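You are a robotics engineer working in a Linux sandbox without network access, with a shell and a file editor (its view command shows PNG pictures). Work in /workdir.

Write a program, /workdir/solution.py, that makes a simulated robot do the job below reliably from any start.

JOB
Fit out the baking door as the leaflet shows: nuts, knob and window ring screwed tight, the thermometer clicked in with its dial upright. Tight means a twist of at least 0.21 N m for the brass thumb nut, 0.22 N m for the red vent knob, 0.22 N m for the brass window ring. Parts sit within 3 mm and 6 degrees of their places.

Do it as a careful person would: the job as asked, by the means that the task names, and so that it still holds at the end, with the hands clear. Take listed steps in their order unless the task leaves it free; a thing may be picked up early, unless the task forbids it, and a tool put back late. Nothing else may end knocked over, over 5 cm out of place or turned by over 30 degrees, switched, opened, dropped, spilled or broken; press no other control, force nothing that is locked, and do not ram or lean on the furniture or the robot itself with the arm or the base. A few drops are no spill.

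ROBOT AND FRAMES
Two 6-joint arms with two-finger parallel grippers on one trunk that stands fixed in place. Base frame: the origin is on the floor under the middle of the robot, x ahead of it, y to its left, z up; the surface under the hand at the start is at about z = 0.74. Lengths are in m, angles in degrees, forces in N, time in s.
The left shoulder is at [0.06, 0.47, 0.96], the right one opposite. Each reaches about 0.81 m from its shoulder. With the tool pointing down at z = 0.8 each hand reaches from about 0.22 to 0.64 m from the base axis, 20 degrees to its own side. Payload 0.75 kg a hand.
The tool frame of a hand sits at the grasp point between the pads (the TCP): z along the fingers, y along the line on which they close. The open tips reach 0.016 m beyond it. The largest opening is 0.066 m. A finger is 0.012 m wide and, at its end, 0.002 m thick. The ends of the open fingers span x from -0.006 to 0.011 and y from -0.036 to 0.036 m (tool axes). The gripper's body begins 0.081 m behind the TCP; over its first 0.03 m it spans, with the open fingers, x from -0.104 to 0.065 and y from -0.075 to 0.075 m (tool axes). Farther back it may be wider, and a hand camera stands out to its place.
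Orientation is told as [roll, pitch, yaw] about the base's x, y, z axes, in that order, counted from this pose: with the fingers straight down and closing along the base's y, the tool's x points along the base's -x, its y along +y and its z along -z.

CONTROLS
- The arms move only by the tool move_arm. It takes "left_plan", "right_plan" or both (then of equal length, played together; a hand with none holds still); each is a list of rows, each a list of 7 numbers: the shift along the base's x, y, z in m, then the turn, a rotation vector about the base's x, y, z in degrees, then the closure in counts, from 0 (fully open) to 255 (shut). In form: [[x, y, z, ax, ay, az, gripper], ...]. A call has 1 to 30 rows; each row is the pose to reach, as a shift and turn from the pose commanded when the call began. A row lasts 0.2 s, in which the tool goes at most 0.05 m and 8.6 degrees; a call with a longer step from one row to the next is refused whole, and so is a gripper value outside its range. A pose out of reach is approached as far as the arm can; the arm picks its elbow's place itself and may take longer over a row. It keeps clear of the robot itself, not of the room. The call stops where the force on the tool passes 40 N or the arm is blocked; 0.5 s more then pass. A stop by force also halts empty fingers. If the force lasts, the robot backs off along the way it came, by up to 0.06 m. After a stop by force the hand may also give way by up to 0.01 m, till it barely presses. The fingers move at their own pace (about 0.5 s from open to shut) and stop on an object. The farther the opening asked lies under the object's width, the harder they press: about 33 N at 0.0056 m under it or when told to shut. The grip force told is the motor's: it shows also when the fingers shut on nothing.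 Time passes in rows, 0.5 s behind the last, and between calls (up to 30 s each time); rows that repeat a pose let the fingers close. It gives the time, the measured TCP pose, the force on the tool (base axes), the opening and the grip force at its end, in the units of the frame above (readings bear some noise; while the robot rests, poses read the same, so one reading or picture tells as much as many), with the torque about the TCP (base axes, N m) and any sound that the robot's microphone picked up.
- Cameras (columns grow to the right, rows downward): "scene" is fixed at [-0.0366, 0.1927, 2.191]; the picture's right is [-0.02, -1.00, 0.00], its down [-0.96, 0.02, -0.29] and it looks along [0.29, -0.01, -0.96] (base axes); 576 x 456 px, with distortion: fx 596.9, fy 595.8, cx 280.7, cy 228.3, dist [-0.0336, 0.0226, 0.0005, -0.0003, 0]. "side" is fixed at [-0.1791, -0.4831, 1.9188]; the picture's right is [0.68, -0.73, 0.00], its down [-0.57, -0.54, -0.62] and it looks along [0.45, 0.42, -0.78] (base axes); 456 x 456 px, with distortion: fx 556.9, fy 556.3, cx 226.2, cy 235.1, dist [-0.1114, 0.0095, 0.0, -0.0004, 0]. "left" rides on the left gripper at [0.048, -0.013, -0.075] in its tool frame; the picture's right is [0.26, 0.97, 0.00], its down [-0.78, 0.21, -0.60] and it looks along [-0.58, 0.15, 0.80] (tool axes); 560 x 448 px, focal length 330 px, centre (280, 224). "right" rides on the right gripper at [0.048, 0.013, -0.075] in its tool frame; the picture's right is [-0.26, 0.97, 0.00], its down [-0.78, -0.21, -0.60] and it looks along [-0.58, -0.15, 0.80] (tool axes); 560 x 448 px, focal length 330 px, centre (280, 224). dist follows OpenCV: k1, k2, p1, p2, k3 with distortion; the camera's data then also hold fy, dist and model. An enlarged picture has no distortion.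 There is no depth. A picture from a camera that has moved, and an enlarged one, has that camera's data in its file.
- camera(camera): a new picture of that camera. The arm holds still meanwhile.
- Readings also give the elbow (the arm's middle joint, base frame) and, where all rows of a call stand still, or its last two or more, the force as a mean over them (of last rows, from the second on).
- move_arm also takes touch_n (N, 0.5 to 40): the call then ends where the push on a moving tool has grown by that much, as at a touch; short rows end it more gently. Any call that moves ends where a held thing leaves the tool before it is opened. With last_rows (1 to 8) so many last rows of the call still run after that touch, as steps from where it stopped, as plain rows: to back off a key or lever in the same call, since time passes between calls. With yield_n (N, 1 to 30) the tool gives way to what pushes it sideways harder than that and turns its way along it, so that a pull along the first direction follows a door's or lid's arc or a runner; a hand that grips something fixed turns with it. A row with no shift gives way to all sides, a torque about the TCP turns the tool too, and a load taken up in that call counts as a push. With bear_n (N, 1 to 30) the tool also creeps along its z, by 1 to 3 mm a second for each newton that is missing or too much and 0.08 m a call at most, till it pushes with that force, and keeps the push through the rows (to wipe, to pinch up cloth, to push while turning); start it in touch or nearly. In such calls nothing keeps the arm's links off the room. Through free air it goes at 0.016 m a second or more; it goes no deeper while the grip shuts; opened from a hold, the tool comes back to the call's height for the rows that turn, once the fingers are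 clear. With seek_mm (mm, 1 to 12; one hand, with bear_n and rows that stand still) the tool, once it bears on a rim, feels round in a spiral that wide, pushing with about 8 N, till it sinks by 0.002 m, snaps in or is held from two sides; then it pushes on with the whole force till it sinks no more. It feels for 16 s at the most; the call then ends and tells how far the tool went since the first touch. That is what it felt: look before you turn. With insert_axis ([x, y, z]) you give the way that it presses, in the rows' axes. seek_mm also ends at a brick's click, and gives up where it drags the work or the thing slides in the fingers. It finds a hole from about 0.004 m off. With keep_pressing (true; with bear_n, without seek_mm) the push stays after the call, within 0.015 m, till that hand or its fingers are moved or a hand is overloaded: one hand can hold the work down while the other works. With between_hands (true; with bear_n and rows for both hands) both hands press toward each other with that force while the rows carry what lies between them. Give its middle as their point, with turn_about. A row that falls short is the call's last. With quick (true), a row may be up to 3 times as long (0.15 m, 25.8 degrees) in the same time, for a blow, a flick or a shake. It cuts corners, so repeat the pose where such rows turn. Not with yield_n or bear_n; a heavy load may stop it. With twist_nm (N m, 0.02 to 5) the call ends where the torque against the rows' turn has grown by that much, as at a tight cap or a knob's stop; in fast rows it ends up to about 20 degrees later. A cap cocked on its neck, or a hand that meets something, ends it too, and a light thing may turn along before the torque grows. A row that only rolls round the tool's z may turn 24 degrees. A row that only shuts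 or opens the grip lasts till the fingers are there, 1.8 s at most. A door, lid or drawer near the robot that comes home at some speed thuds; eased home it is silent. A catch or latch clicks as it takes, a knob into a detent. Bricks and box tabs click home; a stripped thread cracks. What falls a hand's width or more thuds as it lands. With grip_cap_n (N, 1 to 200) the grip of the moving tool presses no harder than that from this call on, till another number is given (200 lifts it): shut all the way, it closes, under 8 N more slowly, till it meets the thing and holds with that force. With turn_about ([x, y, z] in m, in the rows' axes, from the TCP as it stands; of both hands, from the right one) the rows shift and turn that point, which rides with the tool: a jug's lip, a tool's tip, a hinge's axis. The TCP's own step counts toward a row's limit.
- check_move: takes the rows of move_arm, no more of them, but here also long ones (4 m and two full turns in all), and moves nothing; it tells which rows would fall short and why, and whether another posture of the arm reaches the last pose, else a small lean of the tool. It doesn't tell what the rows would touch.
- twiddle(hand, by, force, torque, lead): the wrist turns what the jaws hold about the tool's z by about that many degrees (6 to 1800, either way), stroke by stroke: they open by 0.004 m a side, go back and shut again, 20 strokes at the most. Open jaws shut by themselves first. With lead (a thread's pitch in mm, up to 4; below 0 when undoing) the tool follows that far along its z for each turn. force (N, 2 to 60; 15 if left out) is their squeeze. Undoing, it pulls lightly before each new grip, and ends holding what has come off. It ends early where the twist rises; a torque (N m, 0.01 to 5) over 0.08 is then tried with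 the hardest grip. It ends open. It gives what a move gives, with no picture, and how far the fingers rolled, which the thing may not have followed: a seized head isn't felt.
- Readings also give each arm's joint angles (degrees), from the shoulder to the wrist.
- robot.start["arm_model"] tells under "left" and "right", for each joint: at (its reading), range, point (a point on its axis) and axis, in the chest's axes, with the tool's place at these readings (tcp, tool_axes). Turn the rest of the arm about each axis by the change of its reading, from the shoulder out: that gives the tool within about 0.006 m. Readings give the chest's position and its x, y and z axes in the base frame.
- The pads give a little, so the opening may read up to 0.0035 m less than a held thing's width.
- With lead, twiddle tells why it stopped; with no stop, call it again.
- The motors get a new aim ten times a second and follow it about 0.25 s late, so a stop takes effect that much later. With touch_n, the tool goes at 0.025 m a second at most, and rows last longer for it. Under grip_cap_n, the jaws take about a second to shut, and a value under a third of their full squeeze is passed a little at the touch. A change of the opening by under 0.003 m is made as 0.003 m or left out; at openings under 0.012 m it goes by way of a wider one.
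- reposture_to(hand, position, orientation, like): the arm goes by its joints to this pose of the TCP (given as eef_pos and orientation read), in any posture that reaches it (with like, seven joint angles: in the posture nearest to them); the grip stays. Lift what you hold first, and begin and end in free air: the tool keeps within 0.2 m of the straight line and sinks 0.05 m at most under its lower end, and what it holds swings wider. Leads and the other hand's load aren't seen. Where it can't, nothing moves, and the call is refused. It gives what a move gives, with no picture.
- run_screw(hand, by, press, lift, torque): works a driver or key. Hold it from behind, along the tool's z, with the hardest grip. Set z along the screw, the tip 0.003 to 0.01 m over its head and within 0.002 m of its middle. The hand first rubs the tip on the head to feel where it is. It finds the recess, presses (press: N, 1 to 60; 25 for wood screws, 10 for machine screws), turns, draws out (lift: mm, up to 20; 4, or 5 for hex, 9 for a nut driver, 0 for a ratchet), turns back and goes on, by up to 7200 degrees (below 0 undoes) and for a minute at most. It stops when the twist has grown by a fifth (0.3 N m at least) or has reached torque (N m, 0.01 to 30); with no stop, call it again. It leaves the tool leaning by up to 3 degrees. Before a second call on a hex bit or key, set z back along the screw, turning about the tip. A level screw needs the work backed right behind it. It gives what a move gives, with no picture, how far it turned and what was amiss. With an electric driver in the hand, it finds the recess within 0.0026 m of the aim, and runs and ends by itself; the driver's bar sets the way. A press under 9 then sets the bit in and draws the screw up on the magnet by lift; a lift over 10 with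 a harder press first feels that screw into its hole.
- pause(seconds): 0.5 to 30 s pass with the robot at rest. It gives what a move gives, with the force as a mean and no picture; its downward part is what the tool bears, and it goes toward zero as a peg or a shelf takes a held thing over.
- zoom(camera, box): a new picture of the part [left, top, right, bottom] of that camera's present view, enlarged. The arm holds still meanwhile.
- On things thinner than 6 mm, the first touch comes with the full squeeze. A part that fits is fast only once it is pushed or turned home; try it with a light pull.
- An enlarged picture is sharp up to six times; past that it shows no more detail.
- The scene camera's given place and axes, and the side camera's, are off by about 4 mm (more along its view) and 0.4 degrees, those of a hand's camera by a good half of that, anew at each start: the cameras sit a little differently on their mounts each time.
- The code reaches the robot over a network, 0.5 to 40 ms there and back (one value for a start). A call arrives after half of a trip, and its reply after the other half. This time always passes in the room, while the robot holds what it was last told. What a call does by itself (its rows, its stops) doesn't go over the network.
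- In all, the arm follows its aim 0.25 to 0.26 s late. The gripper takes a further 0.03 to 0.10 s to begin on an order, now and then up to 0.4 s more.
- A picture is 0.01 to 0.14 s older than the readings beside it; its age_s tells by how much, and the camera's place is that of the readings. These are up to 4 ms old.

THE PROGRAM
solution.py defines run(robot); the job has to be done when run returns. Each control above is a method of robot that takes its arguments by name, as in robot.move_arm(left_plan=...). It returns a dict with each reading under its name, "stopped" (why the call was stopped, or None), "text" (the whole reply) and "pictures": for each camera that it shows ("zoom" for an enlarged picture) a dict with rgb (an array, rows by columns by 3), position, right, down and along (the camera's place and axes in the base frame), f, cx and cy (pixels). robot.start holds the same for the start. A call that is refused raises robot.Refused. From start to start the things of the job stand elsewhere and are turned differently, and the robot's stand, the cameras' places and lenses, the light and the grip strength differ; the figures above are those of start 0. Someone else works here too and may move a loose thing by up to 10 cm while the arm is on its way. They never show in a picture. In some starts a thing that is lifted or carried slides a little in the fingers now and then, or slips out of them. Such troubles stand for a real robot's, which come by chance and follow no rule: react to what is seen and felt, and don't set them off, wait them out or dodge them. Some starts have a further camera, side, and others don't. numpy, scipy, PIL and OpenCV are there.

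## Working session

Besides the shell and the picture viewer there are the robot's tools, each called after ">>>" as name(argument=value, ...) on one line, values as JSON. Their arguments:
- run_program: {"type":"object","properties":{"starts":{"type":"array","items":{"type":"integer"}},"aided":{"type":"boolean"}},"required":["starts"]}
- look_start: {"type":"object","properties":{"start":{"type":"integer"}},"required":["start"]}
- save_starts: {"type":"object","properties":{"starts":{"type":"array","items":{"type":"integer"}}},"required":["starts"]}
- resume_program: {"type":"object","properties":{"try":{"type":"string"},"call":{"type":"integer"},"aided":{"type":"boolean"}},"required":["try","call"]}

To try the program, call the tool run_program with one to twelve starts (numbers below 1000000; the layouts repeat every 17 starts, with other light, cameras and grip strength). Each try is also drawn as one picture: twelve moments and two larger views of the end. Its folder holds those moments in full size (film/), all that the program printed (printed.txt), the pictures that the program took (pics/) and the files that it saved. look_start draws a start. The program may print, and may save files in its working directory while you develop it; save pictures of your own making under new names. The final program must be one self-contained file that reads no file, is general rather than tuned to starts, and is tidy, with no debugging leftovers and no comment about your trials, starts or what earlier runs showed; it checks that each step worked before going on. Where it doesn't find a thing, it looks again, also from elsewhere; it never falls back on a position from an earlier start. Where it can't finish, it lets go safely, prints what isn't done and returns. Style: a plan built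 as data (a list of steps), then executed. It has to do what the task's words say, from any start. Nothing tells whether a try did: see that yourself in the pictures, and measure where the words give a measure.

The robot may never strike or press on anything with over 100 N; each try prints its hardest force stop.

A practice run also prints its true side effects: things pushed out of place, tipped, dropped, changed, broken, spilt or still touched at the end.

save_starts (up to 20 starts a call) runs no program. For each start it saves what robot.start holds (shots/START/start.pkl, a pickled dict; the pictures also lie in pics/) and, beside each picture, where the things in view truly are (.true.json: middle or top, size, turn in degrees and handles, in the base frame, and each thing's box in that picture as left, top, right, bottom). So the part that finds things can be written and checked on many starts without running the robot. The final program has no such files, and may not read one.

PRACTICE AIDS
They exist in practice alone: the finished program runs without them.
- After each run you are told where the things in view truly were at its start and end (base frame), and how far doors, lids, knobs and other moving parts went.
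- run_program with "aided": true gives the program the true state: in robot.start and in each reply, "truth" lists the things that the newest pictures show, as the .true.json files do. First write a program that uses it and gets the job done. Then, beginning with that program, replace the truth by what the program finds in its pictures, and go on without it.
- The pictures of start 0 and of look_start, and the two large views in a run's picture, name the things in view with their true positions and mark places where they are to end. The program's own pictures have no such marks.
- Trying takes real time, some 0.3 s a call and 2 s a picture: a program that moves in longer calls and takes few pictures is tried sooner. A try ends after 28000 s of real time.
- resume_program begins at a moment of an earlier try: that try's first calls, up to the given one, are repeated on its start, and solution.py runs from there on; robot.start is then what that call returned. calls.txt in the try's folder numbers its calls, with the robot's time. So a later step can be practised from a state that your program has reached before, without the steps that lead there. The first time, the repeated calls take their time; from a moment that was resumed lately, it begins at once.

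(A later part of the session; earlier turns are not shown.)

```bash
cd /workdir; cat src/80_job.py src/90_plan.py
```

```text
# ---------------------------------------------------------------------------------- the job

STAND = [rectangle(-200, 190, -800, 800, 830)] + [ring_of(0.11, 0.93) + [0.06, y, 0] for y in (0.47, -0.47)]
NEEDLE_UPRIGHT = 121.5


@dataclass(eq=False)
class Fitting:
    """Where a part belongs on the door.

    The heights are in mm above its seat: at entry it meets its guide, and it rests no higher than
    rest until it is screwed or clicked home. Seated, it is hidden up to sunk. Its thread is about
    turn degrees long, and it is screwed on till the wrist reads this twist (N m), which leaves a
    margin over the twist that the job asks for.
    """
    name: str
    kind: Kind
    seat: Pose
    entry: float
    rest: float = 2.5
    sunk: float = 0
    turn: float = 0
    twist: float = 0


@dataclass
class Load:
    """A part in a hand: its pose in the tool frame, and the pose from which it was taken."""
    arm: Arm
    grasp: Grasp
    part: Part
    hold: Pose
    origin: Pose

    @property
    def points(self):
        return self.hold.apply(np.vstack(self.part.kind.shape.hulls))


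class Job:
    """What is known of the bench, and the actions that the plan is made of.

    It keeps how high each fitted part is above its seat and how far it has been screwed on, the parts
    that were not where they had been seen, and the poses of the hands at which something went wrong.
    """

    def __init__(self, robot):
        self.robot = robot
        self.arms = [Arm(robot, side) for side in ("left", "right")]
        self.door, self.load = None, None
        self.leaflet, self.holders, self.loose = [], [], []
        self.heights, self.turned = {}, {}
        self.mistaken, self.mishaps = [], []

    def seated(self, fitting):
        return Part(fitting.kind, (self.door @ fitting.seat).raised(self.heights[fitting]))

    def fitted_hulls(self, but=None):
        return [hull for fitting in self.heights if fitting is not but for hull in self.seated(fitting).hulls]

    def room(self, but=None):
        """The room as it is, without this loose part or fitting."""
        hulls = STAND + self.leaflet + [holder.pose.p + HOLDER_PLATE for holder in self.holders]
        hulls += [hull for part in self.holders + self.loose if part is not but for hull in part.hulls]
        hulls += self.fitted_hulls(but) + [self.door.apply(hull) for hull in DOOR.hulls if self.door]
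        return Room(hulls, self.mishaps)

    def clear_for(self, arm=None):
        for other in self.arms:
            if other is not arm:
                park(other, self.room())

    def nearest_arm(self, place):
        return min(self.arms, key=lambda arm: norm(place - arm.shoulder))

    # -- seeing

    def survey(self, doubted=None):
        """Find the door and the loose parts with the fixed camera, and the doubted fitting if it lies about."""
        self.clear_for()
        survey = Survey(overview(self.robot))
        door = survey.find_door()
        if self.door is None or np.abs(door.apply(DOOR.rim) - self.door.apply(DOOR.rim)).max() > 1.2 * MM:
            self.door = door
        self.ignore_door(survey)
        self.leaflet = self.leaflet or survey.find_leaflet()
        survey.ignore(self.leaflet)
        self.holders = self.holders or survey.find_parts(HOLDERS, door)
        fitted = [fitting.kind for fitting in self.heights if fitting is not doubted]
        self.loose = []
        self.add_loose(survey, [kind for kind in KINDS for _ in range(kind.count - fitted.count(kind))])

    def ignore_door(self, survey):
        survey.ignore([self.door.apply(DOOR.rim)], ["any", "iron"])
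        survey.ignore([self.door.apply(hull) for hull in DOOR.hulls[1:]] + self.fitted_hulls())

    def plausible(self, part):
        """False for what is only a holder's plate, or has been looked for there in vain."""
        on_plate = any((np.abs(part.centre - holder.pose.p)[:2] < HOLDER_PLATE[2, :2] + 2 * MM).all()
                       for holder in self.holders)
        missed = any(other.kind is part.kind and norm(other.centre - part.centre) < 8 * MM
                     and abs(other.pose.tilt - part.pose.tilt) < 15 for other in self.mistaken)
        return not missed and (part.kind is THERMOMETER or not on_plate)

    def add_loose(self, survey, kinds):
        for part in survey.find_parts(kinds, self.door, self.plausible):
            if part.kind is THERMOMETER and part.pose.tilt < 20:
                others = [holder for holder in self.holders if holder.kind is not HOLDERS[0]]
                self.holders = others + [Part(HOLDERS[0], part.pose)]
                part.pose = part.pose.raised(6 * MM)
            self.loose.append(part)

    def parts(self, kind):
        return [part for part in self.loose if part.kind is kind]

    def search(self, kind):
        """Look with the hand cameras for such a part: where it was last seen, then all over the bench."""
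        places = [part.centre[:2] for part in self.mistaken if part.kind is kind][-1:]
        places += [(x, side * y) for side in (1, -1) for x in (0.32, 0.62) for y in (0.1, 0.33, 0.58)]
        for x, y in places:
            middle = np.array([x, y, TABLE])
            arm = self.nearest_arm(middle)
            self.clear_for(arm)
            if any(look_from(arm, self.room(), middle, 0, lean, 0.36) for lean in (-15, 0, 15)):
                survey = Survey(close_up(arm, middle))
                self.ignore_door(survey)
                survey.ignore(self.leaflet + [hull for part in self.loose for hull in part.hulls])
                self.add_loose(survey, [kind])
                if self.parts(kind):
                    return
        self.mistaken = []
        raise Trouble(f"no {kind.name} is to be seen")

    def look_again(self, part):
        self.mistaken.append(part)
        self.survey()

    def strayed(self, fitting):
        """Whether a part that was put in its place is seen lying elsewhere."""
        self.survey(doubted=fitting)
        fitted = sum(other.kind is fitting.kind for other in self.heights)
        return fitted + len(self.parts(fitting.kind)) > fitting.kind.count

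    def calibrate(self, side):
        arm = next(arm for arm in self.arms if arm.side == side)
        self.clear_for(arm)
        calibrate(arm, self.room(), self.door)

    def sight_door(self, arm):
        view = arm.look()
        for hull in self.fitted_hulls() + [hull for part in self.loose for hull in part.hulls]:
            view.cover(hull, 3)
        if arm.sight_door(view, self.door) is False:
            raise Trouble("the door is not where it was")

    def look_at(self, arm, fitting, depth=0):
        """A close picture of a fitted part, which may have sunk by depth."""
        corners = np.vstack(self.seated(fitting).hulls)
        corners = corners[corners[:, 2] > corners[:, 2].min() + (fitting.sunk - 0.1) * MM]
        corners = np.vstack([corners, corners - depth * UP])
        return arm.look(np.vstack([corners + shift for shift in grid(8 * MM, 8 * MM, np.eye(3))]))

    def sight_seated(self, arm, fitting):
        """Measure how high a part sits on its guide; gives its pose, or None if it isn't made out."""
        part, shape = self.seated(fitting), fitting.kind.shape.sunk(fitting.sunk * MM)
        depth = max(self.heights[fitting] - 4 * MM, 0)
        rises = np.arange(-depth - 7 * MM, 7.1 * MM, 0.5 * MM)
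        shifts = np.vstack([grid(2.1 * MM, 0.7 * MM, LEVEL) + rise * UP for rise in rises])
        turns, play = grid(42 * (fitting.kind is DISC), 6, [UP]), 0.5
        if fitting.kind is THERMOMETER:  # it can lean until it is clicked in
            turns, play = grid(5.7, 2.5, LEVEL), 1.5
        guesses = [part.pose @ Pose(R=rot_vec(turn)) for turn in turns]
        view = self.look_at(arm, fitting, depth)
        pose, match = locate(view, shape, guesses, shifts, 0.8 * MM, [play, play, 3, play, play, 3])
        if not convincing(match):
            return None
        self.heights[fitting] += (pose.p - part.pose.p)[2]
        return pose

    def views_of(self, arm, place):
        """Leave the hand camera where it is, then point it at the place from other sides."""
        yield
        for yaw in (0, 65, -65):
            if look_from(arm, self.room(), place, yaw, 5, 0.25):
                yield

    def misfits(self, arm, fitting, highest):
        """None as soon as the part is seen rightly turned and no higher than highest (mm); else the poses seen."""
        poses, period = [], fitting.kind.period
        for _ in self.views_of(arm, self.seated(fitting).centre):
            self.sight_door(arm)
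            if pose := self.sight_seated(arm, fitting):
                askew = period and abs(wrap(pose.yaw - self.seated(fitting).pose.yaw, period)) > 3.5
                if self.heights[fitting] < highest * MM and not askew:
                    return None
                poses.append(pose)
        return poses

    # -- carrying

    def take(self, arm, grasp, part):
        """Take hold of a loose part; gives False if it is not as planned for."""
        room = self.room(part)
        self.clear_for(arm)
        planned = grasp.tool(part.pose)
        hover(arm, room, planned, HOVER)
        if not sight_loose(arm, part, 16 * MM):
            if not any(sight_loose(arm, part, 36 * MM, leaning=True) for _ in self.views_of(arm, part.centre)):
                self.look_again(part)
                return False
        seen, below = copy(part), DOOR.level(self.door, part.centre) - np.vstack(part.hulls)[:, 2].min()
        part.pose = part.pose.raised(np.clip(below, 0, 3 * MM))
        tool = grasp.tool(part.pose)
        crowding = room.crowding(tool, grasp.opening)
        if arm.chain.leeway(tool) < 0 or crowding == np.inf or norm(tool.offset_from(planned)[3:]) > 25:
            return False
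        if norm(arm.miss(tool)[:2]) > 0.02 or norm(tool.offset_from(arm.tool)[3:]) > 15:
            hover(arm, room, tool, HOVER)
        grasp = replace(grasp, narrow=crowding >= Room.CRAMPED)
        straddle(arm, grasp, seen)
        pinch(arm, grasp)
        hold = arm.tool.inverse() @ seen.pose
        self.load = Load(arm, grasp, part, hold.shifted(hold.apply(grasp.middle) * [0, -1, 0]), seen.pose)
        return True

    def put(self, target, entry=0, rest=2.5 * MM, on_door=False):
        """Set the load down at the target, by way of a guide that begins at entry; gives how high it stopped."""
        load, arm, kind = self.load, self.load.arm, self.load.part.kind
        hover(arm, self.room(load.part), (target @ load.hold.inverse()).raised(entry), 0.02, load.points)
        for _ in range(4):
            if not holding(arm, load.grasp):
                raise Trouble(f"the {kind.name} has slipped")
            load.hold = sight_held(arm, kind, load.hold) or load.hold
            load.part.pose = arm.tool @ load.hold
            if on_door:
                self.sight_door(arm)
            home, tip = target @ load.hold.inverse(), load.hold.p
            arm.settle(home.raised(entry + 4 * MM), tip, 0.45 * MM if entry else 2 * MM)
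            height = lower(arm, home, tip, entry, rest)
            if height < max(rest, entry / 3, entry - 16 * MM) or not entry:
                load.part.pose, self.load = target, None
                let_go(arm, load.grasp.opening)
                return height
            arm.relax()
            arm.glide(home.raised(entry + 0.015), 0.01)
        raise Trouble(f"the {kind.name} does not go in")

    def fetch(self, fitting, part=None):
        """Carry this part, or the handiest, to its seat, by way of a resting place where one grasp won't do."""
        kind = fitting.kind
        for _ in range(10):
            if not self.parts(kind):
                self.search(kind)
            routes = [(Router(self.arms, self.room(part), kind).route(part.pose, fitting.seat, self.door), part)
                      for part in ([part] if part in self.loose else self.parts(kind))]
            (cost, *leg), part = min(routes, key=lambda route: route[0][0])
            if cost == np.inf:
                self.look_again(part)
                continue
            arm, grasp, target, last = leg
            if not self.take(arm, grasp, part):
                continue
            if last:
                self.heights[fitting] = self.put(target, fitting.entry * MM, fitting.rest * MM, on_door=True)
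                self.loose.remove(part)
                return arm
            self.put(target)
        raise Trouble(f"no hand can bring the {kind.name} to its place")

    def approach(self, arm, grasp, fitting):
        """Get the hand ready above a seated part, and take a fresh look at both door and part."""
        self.clear_for(arm)
        hover(arm, self.room(), grasp.tool(self.seated(fitting).pose), 0.035)
        self.sight_door(arm)
        self.sight_seated(arm, fitting)

    def reach_for(self, fitting):
        """Get a hand ready to turn a seated part."""
        arm, grasp, span = turning_grasp(self.arms, self.room(fitting), fitting.kind, self.seated(fitting).pose)
        self.approach(arm, grasp, fitting)
        return Strokes(arm, grasp, span, self.seated(fitting))

    # -- the plan's actions

    def fit(self, fitting):
        """Put a part in its place; take it up again where it is seen to sit too high or to have fallen off."""
        part = None
        for _ in range(3):
            if fitting in self.heights:
                arm = self.nearest_arm(self.seated(fitting).centre)
                self.clear_for(arm)
                look_from(arm, self.room(), self.seated(fitting).centre, 0, 15, 0.25)
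            else:
                arm = self.fetch(fitting, part)
            felt = self.heights[fitting]
            poses = self.misfits(arm, fitting, fitting.rest)
            if poses is None:
                return
            if not poses and self.strayed(fitting):
                part = None
            elif len(poses) < 2 and felt < fitting.rest * MM:
                self.heights[fitting] = felt
                return
            elif poses:
                part = Part(fitting.kind, poses[-1])
                self.loose.append(part)
            else:
                raise Trouble(f"the {fitting.name} cannot be made out in its place")
            del self.heights[fitting]
            self.turned.pop(fitting, None)
        raise Trouble(f"the {fitting.name} does not sit in its place")

    def screw(self, fitting):
        """Screw a part down until it is tight; undo it where it gets tight before it is down."""
        strokes = self.reach_for(fitting)
        straddle(strokes.arm, strokes.grasp, strokes.part)
        strokes.turned = self.turned.get(fitting, 0)
        try:
            twist = strokes.tighten(fitting.twist, fitting.turn)
        finally:
            self.turned[fitting] = strokes.turned
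        let_go(strokes.arm, strokes.grasp.opening)
        if strokes.turned < fitting.turn - 400 and self.misfits(strokes.arm, fitting, 4):
            strokes = self.reach_for(fitting)
            straddle(strokes.arm, strokes.grasp, strokes.part)
            strokes.turn(-360 - self.turned.pop(fitting))
            raise Trouble(f"the {fitting.name} went on askew")
        self.heights[fitting] = 0
        print(f"The {fitting.name} is tight at {twist:.2f} N m.")

    def dial_error(self, arm, fitting):
        """By how much the dial has to be turned clockwise to stand upright."""
        pose = self.seated(fitting).pose
        for _ in range(3):
            needle = needle_heading(self.look_at(arm, fitting), pose)
            if needle is not None:
                return wrap(needle - NEEDLE_UPRIGHT - self.door.yaw)
            pose = self.sight_seated(arm, fitting) or pose
        raise Trouble("the dial cannot be read")

    def turn_upright(self, fitting):
        """Turn the thermometer until its dial reads upright."""
        strokes = self.reach_for(fitting)
        error = self.dial_error(strokes.arm, fitting)
        if abs(error) > 2:
            straddle(strokes.arm, strokes.grasp, strokes.part)
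            for _ in range(4):
                if abs(error) > 1.5:
                    strokes.turn(error)
                    error = self.dial_error(strokes.arm, fitting)
            let_go(strokes.arm, strokes.grasp.opening)
        if abs(error) > 3.5:
            raise Trouble("the dial is not upright")

    def click(self, fitting):
        """Press on the dial with both fingertips, harder whenever it stops sinking, till it snaps in."""
        def snapped():
            return any("snap" in arm.heard for arm in self.arms)

        seat = self.door @ fitting.seat
        for hardest in (24, 30, 36):
            if snapped():
                break
            arm, grasp = pressing_grasp(self.arms, self.room(fitting), fitting.kind, (self.seated(fitting).pose, seat))
            self.approach(arm, grasp, fitting)
            tips, axes = MM * np.array([np.clip(3 + grasp.lean / 2, -1.5, 8), 0, 16.6]), grasp.tool(seat).R
            home = Pose(seat.apply(fitting.kind.shape.height * UP) - axes @ tips, axes)
            arm.opening, newtons = 0.034, 3
            arm.settle(home.raised(self.heights[fitting] + 5 * MM), tips, MM)
            height = lower(arm, home, tips, 0, np.inf)
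            while newtons < hardest and height > -6 * MM and not snapped():
                arm.press(tips, newtons)
                before, height = height, -arm.miss(home, tips)[2]
                newtons += 4 * (height > before - 1.5 * MM)
            self.heights[fitting] = max(height, 0)
            let_go(arm, arm.opening)
        if not snapped() and self.misfits(arm, fitting, 2.5) is not None:
            raise Trouble("the thermometer did not click in")
        self.heights[fitting] = 0

    def put_back(self):
        """Take the load back to where it came from, or failing that set it down where the hand is."""
        load = self.load
        try:
            self.put(load.origin, 44 * MM * (load.part.kind is THERMOMETER and load.origin.tilt < 20))
        except (Trouble, self.robot.Refused):
            if self.load and holding(load.arm, load.grasp):
                tool = load.arm.tool
                lower(load.arm, tool.raised(TABLE - tool.apply(load.points)[:, 2].min()), TCP, 0, np.inf)

    def recover(self):
        """Set down what is held, get the hands clear and look at the bench anew."""
        self.mishaps += [arm.tool for arm in self.arms]
        if self.load and holding(self.load.arm, self.load.grasp):
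            self.put_back()
        self.load = None
        for arm in sorted(self.arms, key=lambda arm: arm.opening):
            arm.astray = True
            let_go(arm, min(arm.width + 14 * MM, FULL_OPENING))
        self.survey()


# ---------------------------------------------------------------------------------- the leaflet

def seat(place, height=0, yaw=0):
    return Pose(place + height * MM * UP, rot_z(yaw))


WINDOW_GLASS = Fitting("sight glass", GLASS, seat(DOOR.WINDOW), entry=4, rest=2.7, sunk=4)
SOCKET_BUSH = Fitting("bush", BUSH, seat(DOOR.SOCKET, -16), entry=16, sunk=16)
WINDOW_RING = Fitting("window ring", RING, seat(DOOR.WINDOW, -8), entry=16, rest=10, turn=1060, twist=0.42)
DIAL = Fitting("thermometer", THERMOMETER, seat(DOOR.SOCKET, -32), entry=44, rest=30, sunk=44)
LEFT_SPACER = Fitting("left spacer", SPACER, seat(DOOR.STUDS[0]), entry=71)
RIGHT_SPACER = Fitting("right spacer", SPACER, seat(DOOR.STUDS[1]), entry=71)
HANDLE = Fitting("handle bar", BAR, seat(DOOR.STUDS.mean(0), 36, 90), entry=13 + 22)
LEFT_NUT = Fitting("left thumb nut", NUT, seat(DOOR.STUDS[0], 58), entry=13, rest=10.5, turn=2160, twist=0.32)
RIGHT_NUT = Fitting("right thumb nut", NUT, seat(DOOR.STUDS[1], 58), entry=13, rest=10.5, turn=2160, twist=0.32)
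VENT_DISC = Fitting("vent disc", DISC, seat(DOOR.VENT), entry=47)
VENT_COLLAR = Fitting("collar", COLLAR, seat(DOOR.VENT, 18), entry=29)
VENT_KNOB = Fitting("vent knob", KNOB, seat(DOOR.VENT, 34), entry=13, rest=10.5, turn=2160, twist=0.35)

PLAN = [
    (Job.survey,),
    (Job.calibrate, "left"),
    (Job.calibrate, "right"),
    (Job.fit, WINDOW_GLASS),
    (Job.fit, SOCKET_BUSH),
    (Job.fit, WINDOW_RING),
    (Job.screw, WINDOW_RING),
    (Job.survey,),
    (Job.fit, DIAL),
    (Job.turn_upright, DIAL),
    (Job.click, DIAL),
    (Job.turn_upright, DIAL),
    (Job.fit, LEFT_SPACER),
    (Job.fit, RIGHT_SPACER),
    (Job.fit, HANDLE),
    (Job.fit, LEFT_NUT),
    (Job.screw, LEFT_NUT),
    (Job.survey,),
    (Job.fit, RIGHT_NUT),
    (Job.screw, RIGHT_NUT),
    (Job.survey,),
    (Job.fit, VENT_DISC),
    (Job.fit, VENT_COLLAR),
    (Job.fit, VENT_KNOB),
    (Job.screw, VENT_KNOB),
    (Job.clear_for,),
]
ATTEMPTS = 6


def describe(step):
    action, *details = step
    return " ".join([action.__name__.replace("_", " ")] + [getattr(detail, "name", detail) for detail in details])


def carry_out(job, step):
    """Do one step of the plan, tidying up and trying again where it goes wrong; gives whether it got done."""
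    action, *details = step
    for attempt in range(ATTEMPTS):
        try:
            if attempt:
                job.recover()
                if action in (Job.screw, Job.turn_upright, Job.click):
                    job.fit(*details)
            action(job, *details)
            return True
        except (Trouble, job.robot.Refused) as trouble:
            print(f"{describe(step)}: {trouble}")
    return False


def run(robot):
    job = Job(robot)
    for index, step in enumerate(PLAN):
        if not carry_out(job, step):
            carry_out(job, (Job.recover,))
            print("Not done:", "; ".join(describe(step) for step in PLAN[index:] if len(step) > 1))
            return
    print("The door is fitted out.")
```

```bash
cd /workdir; cat src/70_hands.py; cat dev/hooks.py; cat dev/t5.py; cat dev/build.py
```

```text
# ---------------------------------------------------------------------------------- handling

LEVEL = ([1, 0, 0], [0, 1, 0])
HOVER = 0.05
GOOD_FIT = 0.62


def rise(arm, load=NO_LOAD):
    """Lift the hand till it clears everything."""
    goal = aloft(arm.tool, load)
    if goal.p[2] - arm.tool.p[2] > 0.021:
        arm.glide(within_reach(arm, goal))


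def drawn_back(arm, q):
    """Joint angles with the hand turned as it is, but higher up and at a middling reach."""
    _, wrist, tool = arm.chain.links(q)
    drawn = arm.shoulder + rot_z(q[0]) @ [0.38, 0, max(wrist[2] - arm.shoulder[2] + 0.06, 0.2)]
    back = arm.chain.joints(tool.shifted(drawn - wrist))
    return q if back is None else back


def travel(arm, room, tool, load=NO_LOAD):
    """Rise clear of everything and swing to above this pose."""
    rise(arm, load)
    goal = arm.solved(arm.chain, within_reach(arm, aloft(tool, load)))
    first, second = (drawn_back(arm, q) for q in (arm.q, goal))
    ways = ([goal], [first, goal], [second, goal], [first, second, goal])
    arm.swing(*next((way for way in ways if room.lets_pass(arm, way, load)), ways[-1]))


def hover(arm, room, tool, height, load=NO_LOAD):
    """Go to at most this height above a pose."""
    travel(arm, room, tool, load)
    if arm.tool.p[2] > tool.p[2] + height + 0.01 or norm(arm.miss(tool)[:2]) > 0.01:
        arm.glide(tool.raised(min(height, -arm.miss(tool)[2])))


def park(arm, room):
    """Take the arm out to the side, where it hides nothing and is out of the other's way."""
    side = 78 * arm.outward
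    tool = Pose(arm.shoulder + rot_z(side) @ [0.36, 0, 0.05], tool_axes(side))
    if norm(arm.miss(tool)) > 0.05:
        travel(arm, room, tool)


def look_from(arm, room, target, yaw, lean, distance, roll=0):
    """Point the hand camera at a target, with the hand turned by yaw from the arm's line; gives whether it can."""
    axes = tool_axes(heading(target - arm.shoulder) + yaw, lean) @ rot_x(roll)
    eye = target - distance * axes @ arm.mount.R @ unit([0, -0.27, 1])
    tool = within_reach(arm, Pose(eye - axes @ arm.mount.p, axes), 0.56)
    if arm.chain.leeway(tool) < 4 or room.crowding(tool.raised(-0.03), FULL_OPENING):
        return False
    travel(arm, room, tool.raised(-0.02))
    return True


def calibrate(arm, room, door):
    """Look at the door with the hand turned in different ways until the arm's errors are known."""
    stances = ((-60, 60, 0, 15, 0.33), (0, 0, 0, 12, 0.29), (-20, 30, 65, 0, 0.27, 15), (-20, 30, -70, 5, 0.27, -15),
               (-70, 90, 150, -5, 0.28), (-40, 40, -140, -5, 0.28), (40, 0, -15, 25, 0.27),
               (-60, 80, 30, 10, 0.3, -10), (-60, 80, -30, 10, 0.3, 10))
    views, seen = [], 0
    for x, y, *stance in stances:
        if seen < 6 and look_from(arm, room, door.apply([x * MM, y * MM * arm.outward, DOOR.TOP]), *stance):
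            views.append(arm.look())
            seen += bool(arm.sight_door(views[-1], door, rough=True))
    if seen < 4 or not arm.sight_fingers(views):
        raise Trouble(f"the {arm.side} camera could not make out the door and the fingers")


def convincing(match):
    return match.share > 0.45 and match.count > 25


def evidence(match):
    return match.count * (match.share - 0.4)


def sight_loose(arm, part, reach, leaning=False):
    """Fit a part that lies within reach of where it is thought to be; gives whether it does.

    Where it fits poorly it is tried in each way that it can rest and, if asked, leaning on something.
    """
    def fitted(pose, turns, play):
        guesses = [pose.turned_about(Part(kind, pose).centre, rot_z(turn))
                   for turn in (turns if pose.tipped or kind.period else [0])]
        play = play if pose.tipped or kind is THERMOMETER else 0.3
        sigma = [5, 5, max(1.5, 0.6 * play), play, play, 4]
        return locate(view, kind.shape, guesses, grid(reach, step, LEVEL), step, sigma)

    kind, corners, step = part.kind, np.vstack(part.hulls), max(MM, reach / 20)
    place = np.r_[part.centre[:2], corners[:, 2].min()]
    view = arm.look(np.vstack([corners + shift for shift in grid(reach, reach, LEVEL)]))
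    pose, match = fitted(part.pose, range(-12, 13, 3), 2)
    slants = range(15, max(kind.tilts), 15) if leaning else ()
    for poor, tilts, turn, play in ((0.78, kind.tilts, 6, 2), (GOOD_FIT, slants, 12, 6)):
        for tilt in tilts if match.share < poor else ():
            other = fitted(kind.resting(place, 0, tilt), range(0, 360, turn), play)
            if other[1].share > GOOD_FIT and evidence(other[1]) > 1.2 * evidence(match) + 4:
                pose, match = other
    if not convincing(match) or pose.tipped and match.share < GOOD_FIT:
        return False
    part.pose = pose
    return True


def sight_held(arm, kind, hold):
    """Fit the held part, which may have slid in the fingers; gives its pose in the tool frame, or None."""
    corners = hold.apply(np.vstack(kind.shape.hulls))
    view = arm.look(arm.tool.apply(np.vstack([corners + shift for shift in grid(7 * MM, 7 * MM, np.eye(3))])))
    tool, sigma = arm.tool, [3, 0.7, 3, 1, 4, 2]
    pose, match = refine(view, kind.shape, tool @ hold, sigma, 1.5 * MM, tool.R)
    if match.share < 0.8:
        waist = hold.apply(kind.pinch * MM * UP)
        guesses = [tool @ hold.turned_about(waist, rot_y(turn)) for turn in range(-24, 25, 4)]
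        slid = locate(view, kind.shape, guesses, grid(12 * MM, 0.8 * MM, tool.R.T[[0, 2]]), 0.8 * MM, sigma, tool.R, 5)
        if slid[1].share > match.share + 0.08:
            pose, match = slid
    return tool.inverse() @ pose if convincing(match) else None


def straddle(arm, grasp, part):
    """Bring the open fingers down on both sides of the part."""
    tool = grasp.tool(part.pose)
    back = unit(UP - tool.R[2, 1] * tool.R[:, 1])
    arm.opening = grasp.opening
    arm.settle(tool.shifted((((np.vstack(part.hulls) - part.waist) @ back).max() + 10 * MM) * back), TCP, MM)
    for short in (1.5 * MM, 0, 0):
        miss = arm.miss(tool.shifted(short * back))
        if miss @ back < -MM:
            arm.slide((miss + (miss @ back) * back) / 2)
    miss = arm.miss(tool)
    if norm(miss - np.clip(miss @ back, 0, 5 * MM) * back) > 4 * MM:
        raise Trouble(f"the fingers did not get round the {part.kind.name}")


def holding(arm, grasp):
    return abs(arm.width - grasp.width + 1.5 * MM) < 3.2 * MM


def pinch(arm, grasp):
    arm.open(0)
    if not holding(arm, grasp):
        raise Trouble(f"the fingers did not close on the {grasp.kind.name}")


def lower(arm, home, tip, entry, rest):
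    """Feed a held part down its guide, pressing where it sticks above rest; gives how high above home it stops."""
    forces, lag = [3, 6, 9], 0
    while True:
        miss = arm.miss(home, tip)
        step = np.clip(-miss[2] - rest, 4 * MM, 15 * MM) if -miss[2] < entry - 4 * MM else 4 * MM
        arm.slide(np.r_[miss[:2] / 2, -step])
        height = -arm.miss(home, tip)[2]
        lag = max(lag + step + miss[2] + height, 0)
        if height < -3 * MM:
            return height
        if lag > 5 * MM:
            if height < rest or not forces or height > entry - 2 * MM and len(forces) < 3:
                return height
            arm.press(tip, forces.pop(0), wiggle=2)
            arm.send([arm.q + arm.pushing(tip, 0)])
            lag = 2 * MM


def let_go(arm, opening):
    arm.open(opening)
    arm.glide(within_reach(arm, arm.tool.raised(min(HOVER, aloft(arm.tool).p[2] - arm.tool.p[2])), 0.597), 0.015)
    arm.opening = FULL_OPENING
    if arm.astray:
        arm.regain_aim()


class Strokes:
    """A hand that turns a seated part about its upright axis; its angle runs clockwise from 0 to span."""
    PITCH = 1.25 * MM

    def __init__(self, arm, grasp, span, part):
        self.arm, self.grasp, self.span, self.part = arm, grasp, span, part
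        self.angle, self.turned = 0, 0
        self.tip = grasp.tool(part.pose).local(part.waist)

    def tool(self, angle):
        return self.grasp.tool(self.part.pose @ Pose(R=rot_z(-angle)))

    @property
    def offset(self):
        """Where the part is from its place between the fingers, in the tool's axes."""
        return self.arm.tool.local(self.part.waist) - self.tip

    def turn_to(self, angle, step, push=0):
        """Turn the hand, upright in rows of this step, with this further lead in its joints."""
        arm = self.arm
        angles = np.linspace(self.angle, angle, int(2 + abs(angle - self.angle) / (8 if self.grasp.lean else step)))[1:]
        if self.grasp.lean:
            arm.drive([arm.solved(arm.chain, self.tool(angle)) for angle in angles], push)
        else:
            arm.send([arm.q + push + (angle - self.angle) * np.eye(6)[5] for angle in angles])
        self.angle = angle + self.tool(angle).offset_from(arm.tool)[5]

    def grip_at(self, angle):
        """Turn the open hand to this angle and take hold."""
        arm = self.arm
        if abs(angle - self.angle) > 1:
            self.turn_to(angle, 23)
        for _ in range(2):
            if abs(self.offset[0]) > 1.2 * MM or norm(self.offset) > 2.5 * MM:
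                arm.glide(self.tool(angle))
        if abs(self.offset[0]) > 2.5 * MM or norm(self.offset) > 4.5 * MM:
            let_go(arm, self.grasp.opening)
            straddle(arm, replace(self.grasp, yaw=self.grasp.yaw - angle), self.part)
        pinch(arm, self.grasp)
        self.angle = angle + self.tool(angle).offset_from(arm.tool)[5]

    def release(self):
        self.arm.open(self.grasp.opening)

    def turn(self, turn):
        """Turn the part by so much, in as many strokes as that takes."""
        count = int(1 + abs(turn) / self.span)
        for stroke in [turn / count] * count:
            self.grip_at(np.clip(self.angle, max(-stroke, 0), self.span - max(stroke, 0)))
            self.turn_to(self.angle + stroke, 11)
            self.release()

    def twist_by(self, turn, newtons):
        """Turn the gripped part on while bearing down on it; gives the twist at the end."""
        arm, goal = self.arm, self.angle + turn
        push = arm.pushing(self.tip, newtons) - arm.pushing(self.tip, 0) * (1 if self.grasp.lean else 0.6)
        self.turned += turn
        self.turn_to(goal, 13, push)
        self.turned -= goal - self.angle
        self.part.pose = self.part.pose.shifted(-self.offset[1] * arm.tool.R[:, 1] * [1, 1, 0])
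        return arm.twist / np.cos(np.radians(self.grasp.lean))

    def tighten(self, twist, due):
        """Screw the part on till it resists with this twist, or the fingers keep slipping at nearly as much.

        It runs down in long strokes, and in small steps where it drags or nears the turn at which it is due.
        Gives the twist reached.
        """
        step, twists = np.degrees(3 * MM / self.grasp.width), [0, 0]
        self.grip_at(0)
        while len(twists) < 300:
            if self.angle > self.span - step or abs(self.offset[0]) > 3 * MM:
                self.release()
                self.grip_at(0)
            free = due - 100 - self.turned if max(twists[-3:]) < 0.55 * twist else 0
            turn = np.clip(min(free, self.span - self.angle), step, 150)
            twists.append(self.twist_by(turn, 1.5 if self.turned < 400 else 0))
            self.part.pose = self.part.pose.raised(-self.PITCH * turn / 360 * (self.turned < due))
            slipping = sum(felt > 0.72 * twist for felt in twists) >= 12
            if min(twists[-2:]) > twist or twists[-1] > 1.35 * twist or slipping:
                return max(twists[-3:])
        raise Trouble(f"the {self.part.kind.name} does not get tight")


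def needle_heading(view, pose):
    """Where the red needle points on the dial of a thermometer at this pose, or None if it isn't seen."""
    cells = 0.25 * MM * np.stack([*np.mgrid[-130:131, -130:131], np.zeros((261, 261))], -1)
    pixels = view.project(pose.apply(THERMOMETER.shape.height * UP) + cells)
    red, green, blue = np.moveaxis(view.colours(pixels) + 2, 2, 0)
    redness = np.log(2 * red / (green + blue))
    reddish = (redness > np.median(redness[90:-90, 90:-90]) + 0.3) & view.shows(pixels)
    count, labels = cv2.connectedComponents(np.uint8(reddish))
    patches = sorted((cells[labels == k][:, :2] for k in range(1, count)), key=len, reverse=True)
    for patch in patches:
        if len(patch) > 120:
            spread, axes = np.linalg.eigh(np.cov(patch.T))
            across, along = patch.mean(0) @ axes
            if spread[1] > 30 * spread[0] and abs(across) < 10 * MM and 3 * MM < abs(along) < 21 * MM:
                return heading(axes[:, 1] * np.sign(along))
    return None
import pickle as _pk, time as _time, traceback as _tb, sys as _sys
np.set_printoptions(precision=2, suppress=True, linewidth=220)
_OUT = open('dev.txt', 'w'); _REC = []; _RAW = []; _T = [0.0]; _N = [0]; _LAST = {}; _T0 = _time.time()
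def log(*a):
    print('[%d %.0f]' % (_N[0], _T[0]), *a, file=_OUT, flush=True)
class Spy:
    def __init__(s, robot): s._r = robot; s.start = robot.start; s.Refused = robot.Refused
    def __getattr__(s, name):
        f = getattr(s._r, name)
        def g(**k):
            if _time.time() - _T0 > CAP: raise TimeoutError('cap')
            r = f(**k); _N[0] += 1
            if r.get('time') is not None: _T[0] = r['time']
            if name not in ('camera', 'zoom'):
                _LAST['r'] = r; _RAW.append((_N[0], name, k, {a: b for a, b in r.items() if a not in ('pictures', 'text', 'truth', 'arm_model')}, r['text'] if 'stop' in r['text'] or 'short' in r['text'] else ''))
                head = r['text'].split('time:')[0].strip(); tail = [l for l in r['text'].split('chest axes')[-1].split('\n')[1:] if not l.startswith('stops so far')]
                if head or r.get('stopped') or tail: log('  TEXT', name, r.get('stopped'), '|', head, '|', tail)
            if r.get('truth'): _LAST['truth'] = r['truth']
            return r
        return g
def _wrap(owner, name, after, before=None):
    f = owner[name] if isinstance(owner, dict) else getattr(owner, name)
    def g(*a, **k):
        if before: before(*a, **k)
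        r = f(*a, **k)
        if after: after(r, *a, **k)
        return r
    g.__name__ = name; g.__doc__ = f.__doc__
    if isinstance(owner, dict): owner[name] = g
    else: setattr(owner, name, g)
def _keep(tag, view, **more):
    _REC.append(dict(tag=tag, n=_N[0], png=cv2.imencode('.jpg', view.rgb, [cv2.IMWRITE_JPEG_QUALITY, 97])[1].tobytes(), f=view.f, c=view.centre, p=view.pose.p, R=view.pose.R, free=np.packbits(view.free), **more))
NAMES = {'long ceramic spacer': SPACER, 'wooden handle bar': BAR, 'steel vent disc': DISC, 'short brass collar': COLLAR, 'round sight glass': GLASS,
         'stepped ceramic bush': BUSH, 'brass thumb nut': NUT, 'red vent knob': KNOB, 'brass window ring': RING, 'oven thermometer': THERMOMETER}
def _true(kind):
    T = _LAST.get('truth') or []; d = [t for t in T if 'door' in t['name']]
    if d: _LAST['door'] = d[0]
    d = _LAST.get('door')
    return [((np.array(t['centre']) - [*d['centre'][:2], TABLE]) * 1e3, t['yaw'], t['tilt']) for t in T if NAMES.get(t['name']) is kind] if d else []
def _kind(shape): return [k for k in KINDS if k.shape.hulls is shape.hulls][0]
_DEPTH = [0]
def _fit_log(tag, r, view, shape, g):
    pose, m = r; kind = _kind(shape)
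    log(tag, _sys._getframe(3).f_code.co_name, kind.name, 'share %.2f n %d sc %.2f' % (m.share, m.count, m.scatter), 'd', pose.offset_from(g), 'tilt %.1f' % pose.tilt, 'T', _true(kind))
    _keep(kind.name, view, how=_sys._getframe(3).f_code.co_name, pp=pose.p, pR=pose.R, gp=g.p, gR=g.R, px=m.pixels(m.rows[:, :3], m.x) if m.count else None, good=m.good if m.count else None)
_wrap(globals(), 'locate', lambda r, view, shape, guesses, *a, **k: _fit_log('locate', r, view, shape, guesses[len(guesses) // 2]))
_wrap(globals(), 'refine', lambda r, view, shape, g, *a, **k: _fit_log('refine', r, view, shape, g) if _sys._getframe(2).f_code.co_name == 'sight_held' else None)
_sd = Arm.sight_door
def _sight_door(self, *a, **k):
    t = self.tool; r = _sd(self, *a, **k); log('door', self.side, r, self.tool.offset_from(t)); return r
Arm.sight_door = _sight_door
def _F(a): return np.array(_LAST['r'][a.side + '_ft_force'])
_wrap(Arm, 'glide', lambda r, self, goal, *a, **k: log('  glide', self.side[0], 'z %.1f' % (goal.p[2] * 1e3), 'miss', goal.offset_from(self.tool), 'w %.1f' % (self.width * 1e3)))
_wrap(Arm, 'settle', lambda r, self, goal, tip, w: log('  settle', self.miss(goal, tip) * 1e3, goal.offset_from(self.tool)[3:], 'q', self.q.round(0)))
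_P = {}
def _b(self, *a, **k): _P['t'] = self.tool
_wrap(Arm, 'slide', lambda r, self, way: log('  slide', way * 1e3, 'went', self.tool.offset_from(_P['t']), 'F', _F(self)), _b)
_wrap(Arm, 'press', lambda r, self, tip, n, **k: log('  press', n, 'went', self.tool.offset_from(_P['t']), 'tip z %.1f' % (self.tool.apply(tip)[2] * 1e3), 'F', _F(self)), _b)
_wrap(Arm, 'open', lambda r, self, o: log('  open %.0f' % (o * 1e3), 'w %.1f' % (self.width * 1e3), _LAST['r'][self.side + '_grip_force'], 'went', self.tool.offset_from(_P['t'])), _b)
_wrap(Arm, 'swing', lambda r, self, *st: log('  swing', self.side[0], len(st), 'q', self.q.round(0), 'miss', self.chain.tool(st[-1]).offset_from(self.tool)))
_wrap(globals(), 'lower', lambda r, arm, home, tip, *a: log('lowered %.1f' % (r * 1e3), 'miss', arm.miss(home, tip) * 1e3, home.offset_from(arm.tool)[3:]))
_wrap(globals(), 'needle_heading', lambda r, *a: log('needle', r))
_wrap(globals(), 'turning_grasp', lambda r, *a: log('turning', r[0].side, r[1].yaw, r[1].lean, r[2]))
_wrap(globals(), 'pressing_grasp', lambda r, *a: log('pressing', r[0].side, r[1].yaw, r[1].lean))
_wrap(Arm, 'sight_fingers', lambda r, s, v: log('fingers', r, len(v), s.errors))
_wrap(Strokes, 'twist_by', lambda r, s, turn, n=0: log('  twist_by %.0f' % turn, n, 'at %.1f' % s.angle, 'sum %.0f' % s.turned, 'twist', r if r is None else round(r, 3), 'raw %.2f' % s.arm.twist, 'lead %.2f' % s.arm.lead[5], 'off', s.offset * 1e3, 'F', _F(s.arm), 'w %.1f' % (s.arm.width * 1e3), 'z %.1f' % (s.part.pose.p[2] * 1e3)))
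_wrap(Strokes, 'grip_at', lambda r, s, a: log('  grip_at %.0f' % a, 'off', s.offset * 1e3, s.tool(a).offset_from(s.arm.tool)[3:]))
_wrap(Strokes, 'turn', None, lambda s, t: log('  turn %.1f' % t))
_wrap(Strokes, 'tighten', lambda r, s, *a: log('tightened %.0f' % s.turned, a))
_wrap(Job, 'look_again', None, lambda s, p: log('look_again', p.kind.name, p.pose.p * 1e3, round(p.pose.tilt)))
_wrap(Job, 'strayed', lambda r, *a: log('strayed', r))
_wrap(Job, 'survey', lambda r, job, **k: log('survey', job.door.p, job.door.yaw, [(p.kind.name, (p.pose.p * 1e3).round(), round(p.pose.tilt)) for p in job.loose + job.holders]))
_wrap(Job, 'search', None, lambda s, k: log('search', k.name))
_wrap(globals(), 'close_up', lambda r, *a: _keep('close_up', r))
_nh = needle_heading
def needle_heading(view, pose):
    _keep('needle', view, pp=pose.p, pR=pose.R); return _nh(view, pose)
_wrap(Job, 'take', None, lambda s, arm, g, part: log('take', part.kind.name, arm.side, g.yaw, g.lean, g.roll, part.pose.p * 1e3, 'tilt %.0f' % part.pose.tilt))
_wrap(Job, 'put', None, lambda s, t, *a, **k: log('put', s.door.local(t.p) * 1e3, 'yaw %.0f tilt %.0f' % (t.yaw, t.tilt)))
_wrap(Job, 'sight_seated', lambda r, s, arm, f: log('seated', f.name, r is not None, '%.1f' % (s.heights[f] * 1e3)))
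_wrap(globals(), 'overview', lambda r, *a: _keep('overview', r))
def dump():
    _pk.dump(_REC, open('rec.pkl', 'wb')); _pk.dump(_RAW, open('raw.pkl', 'wb'))
def run(robot):
    robot = Spy(robot); job = Job(robot); fails = []
    try:
        for step in plan_for(robot):
            action, *args = step; name = describe(step)
            for attempt in range(ATTEMPTS):
                log('=====', name, attempt, 'real %.0f' % (_time.time() - _T0))
                try:
                    if attempt:
                        job.recover()
                        if action.__name__ in ('screw', 'turn_upright', 'click'): job.fit(*args)
                    action(job, *args)
                    break
                except (Trouble, robot.Refused) as e:
                    log('TROUBLE', e, [f.name for f in _tb.extract_tb(e.__traceback__) if f.name != 'g'][1:]); fails.append(name + ': ' + str(e)[:50])
                    if attempt == 2 and CAP < 9000: job.recover(); break
                    if attempt == 1 and action.__name__ == 'screw': job.recover(); break
            else:
                if action.__name__ in ('screw', 'click', 'turn_upright') or CAP < 9000: job.recover(); continue
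                break
            dump()
    except TimeoutError: fails.append('CAP in ' + name)
    except Exception: log(_tb.format_exc()); print(_tb.format_exc()[-500:])
    dump(); print(_N[0], 'calls', '%.0f s' % (_time.time() - _T0), fails)
CAP = 3300
BARS = [[0.468, 0.562], [0.293, 0.626], [0.532, 0.283], [0.491, 0.537], [0.56, 0.434], [0.484, 0.448], [0.361, 0.311], [0.602, 0.335], [0.63, 0.454], [0.635, 0.438], [0.615, 0.454], [0.652, 0.467], [0.466, 0.419], [0.484, 0.374], [0.583, 0.405], [0.491, 0.48], [0.593, 0.426]]
def _lay(job, fitting, tilt):
    kind = fitting.kind; part = job.parts(kind)[0]
    if abs(part.pose.tilt - tilt) < 30: return
    for _ in range(6):
        r = Router(job.arms, job.room(part), kind); home = np.r_[part.centre[:2], DOOR.level(job.door, part.centre)]
        places = [home] + [p.p for p in r.rests(Pose(), job.door)][:0]
        for place in job.door.apply(Router.RESTS[[3, 4, 8, 9]]):
            if job.room(part).intrusion(place + ring_of(0.05, 0.001), 2) < 0 and job.room(part).intrusion(place + ring_of(0.02, 0.001), 2) < 0: places.append(place)
        ways = []
        for place in places:
            if part.pose.tilt < 20:
                for yaw in range(0, 360, 45):
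                    w = r.leg(part.pose, kind.resting(place, yaw, 90))
                    if w[0] < np.inf: ways.append((w[0] + (r.leg(w[3], kind.resting(place, 0, 180))[0] if tilt == 180 else 0), *w[1:]))
            else: ways.append(r.leg(part.pose, kind.resting(place, 0, 180)))
        best = min(ways, key=lambda w: w[0], default=(np.inf,))
        if best[0] == np.inf: log('cannot lay', kind.name); return
        if job.take(best[1], best[2], part):
            job.put(best[3])
            if abs(part.pose.tilt - tilt) < 30: break
        else: part = min(job.parts(kind), key=lambda p: norm(p.centre - part.centre))
    job.survey() if tilt == 180 else None
def lay(job, fitting): _lay(job, fitting, 90)
def flip(job, fitting): _lay(job, fitting, 180)
def faces(job, fitting):
    kind = fitting.kind
    for _ in range(5):
        part = max(job.parts(kind), key=lambda p: p.pose.tilt)
        r = Router(job.arms, job.room(part), kind); r.styles = [(90, 90), (90, -90)]
        best = min([r.leg(part.pose, rest) for rest in r.rests(part.pose, job.door) if rest.tipped], key=lambda w: w[0], default=(np.inf,))
        if best[0] == np.inf: log('no face grasp'); return
        if job.take(best[1], best[2], part):
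            job.put(best[3]); return
def plan_for(robot):
    bar = [t['centre'][:2] for t in robot.start['truth'] if 'bar' in t['name']][0]
    L = int(np.linalg.norm(np.array(BARS) - bar, axis=1).argmin()); log('layout', L)
    VENT_COLLAR.seat = seat(DOOR.VENT); VENT_COLLAR.entry = 47
    steps = []
    for how, f in TESTS[L]:
        steps += [(how, f)] + [(faces, f)] * (how is lay) + [(Job.fit, f)]
        if f is LEFT_NUT: steps += [(Job.fit, RIGHT_NUT)]
        if f is LEFT_SPACER: steps += [(Job.fit, RIGHT_SPACER)]
    return PLAN[:3] + steps + PLAN[-1:]
TESTS = {0: [(lay, WINDOW_GLASS), (flip, LEFT_NUT)], 2: [(lay, WINDOW_RING), (lay, VENT_COLLAR)],
         14: [(lay, SOCKET_BUSH), (lay, LEFT_SPACER)], 5: [(lay, VENT_KNOB), (lay, LEFT_NUT)]}
"""python3 dev/build.py [tail.py ...]: concatenates src (+ dev hooks and tails) into solution.py"""
import glob,sys
s=''.join(open(f).read() for f in sorted(glob.glob('/workdir/src/*.py')))
if len(sys.argv)>1:
    s+='\n\n'+open('/workdir/dev/hooks.py').read()
    for t in sys.argv[1:]:s+='\n\n'+open(t).read()
compile(s,'s','exec');open('/workdir/solution.py','w').write(s);print(len(s.splitlines()),'lines')
```

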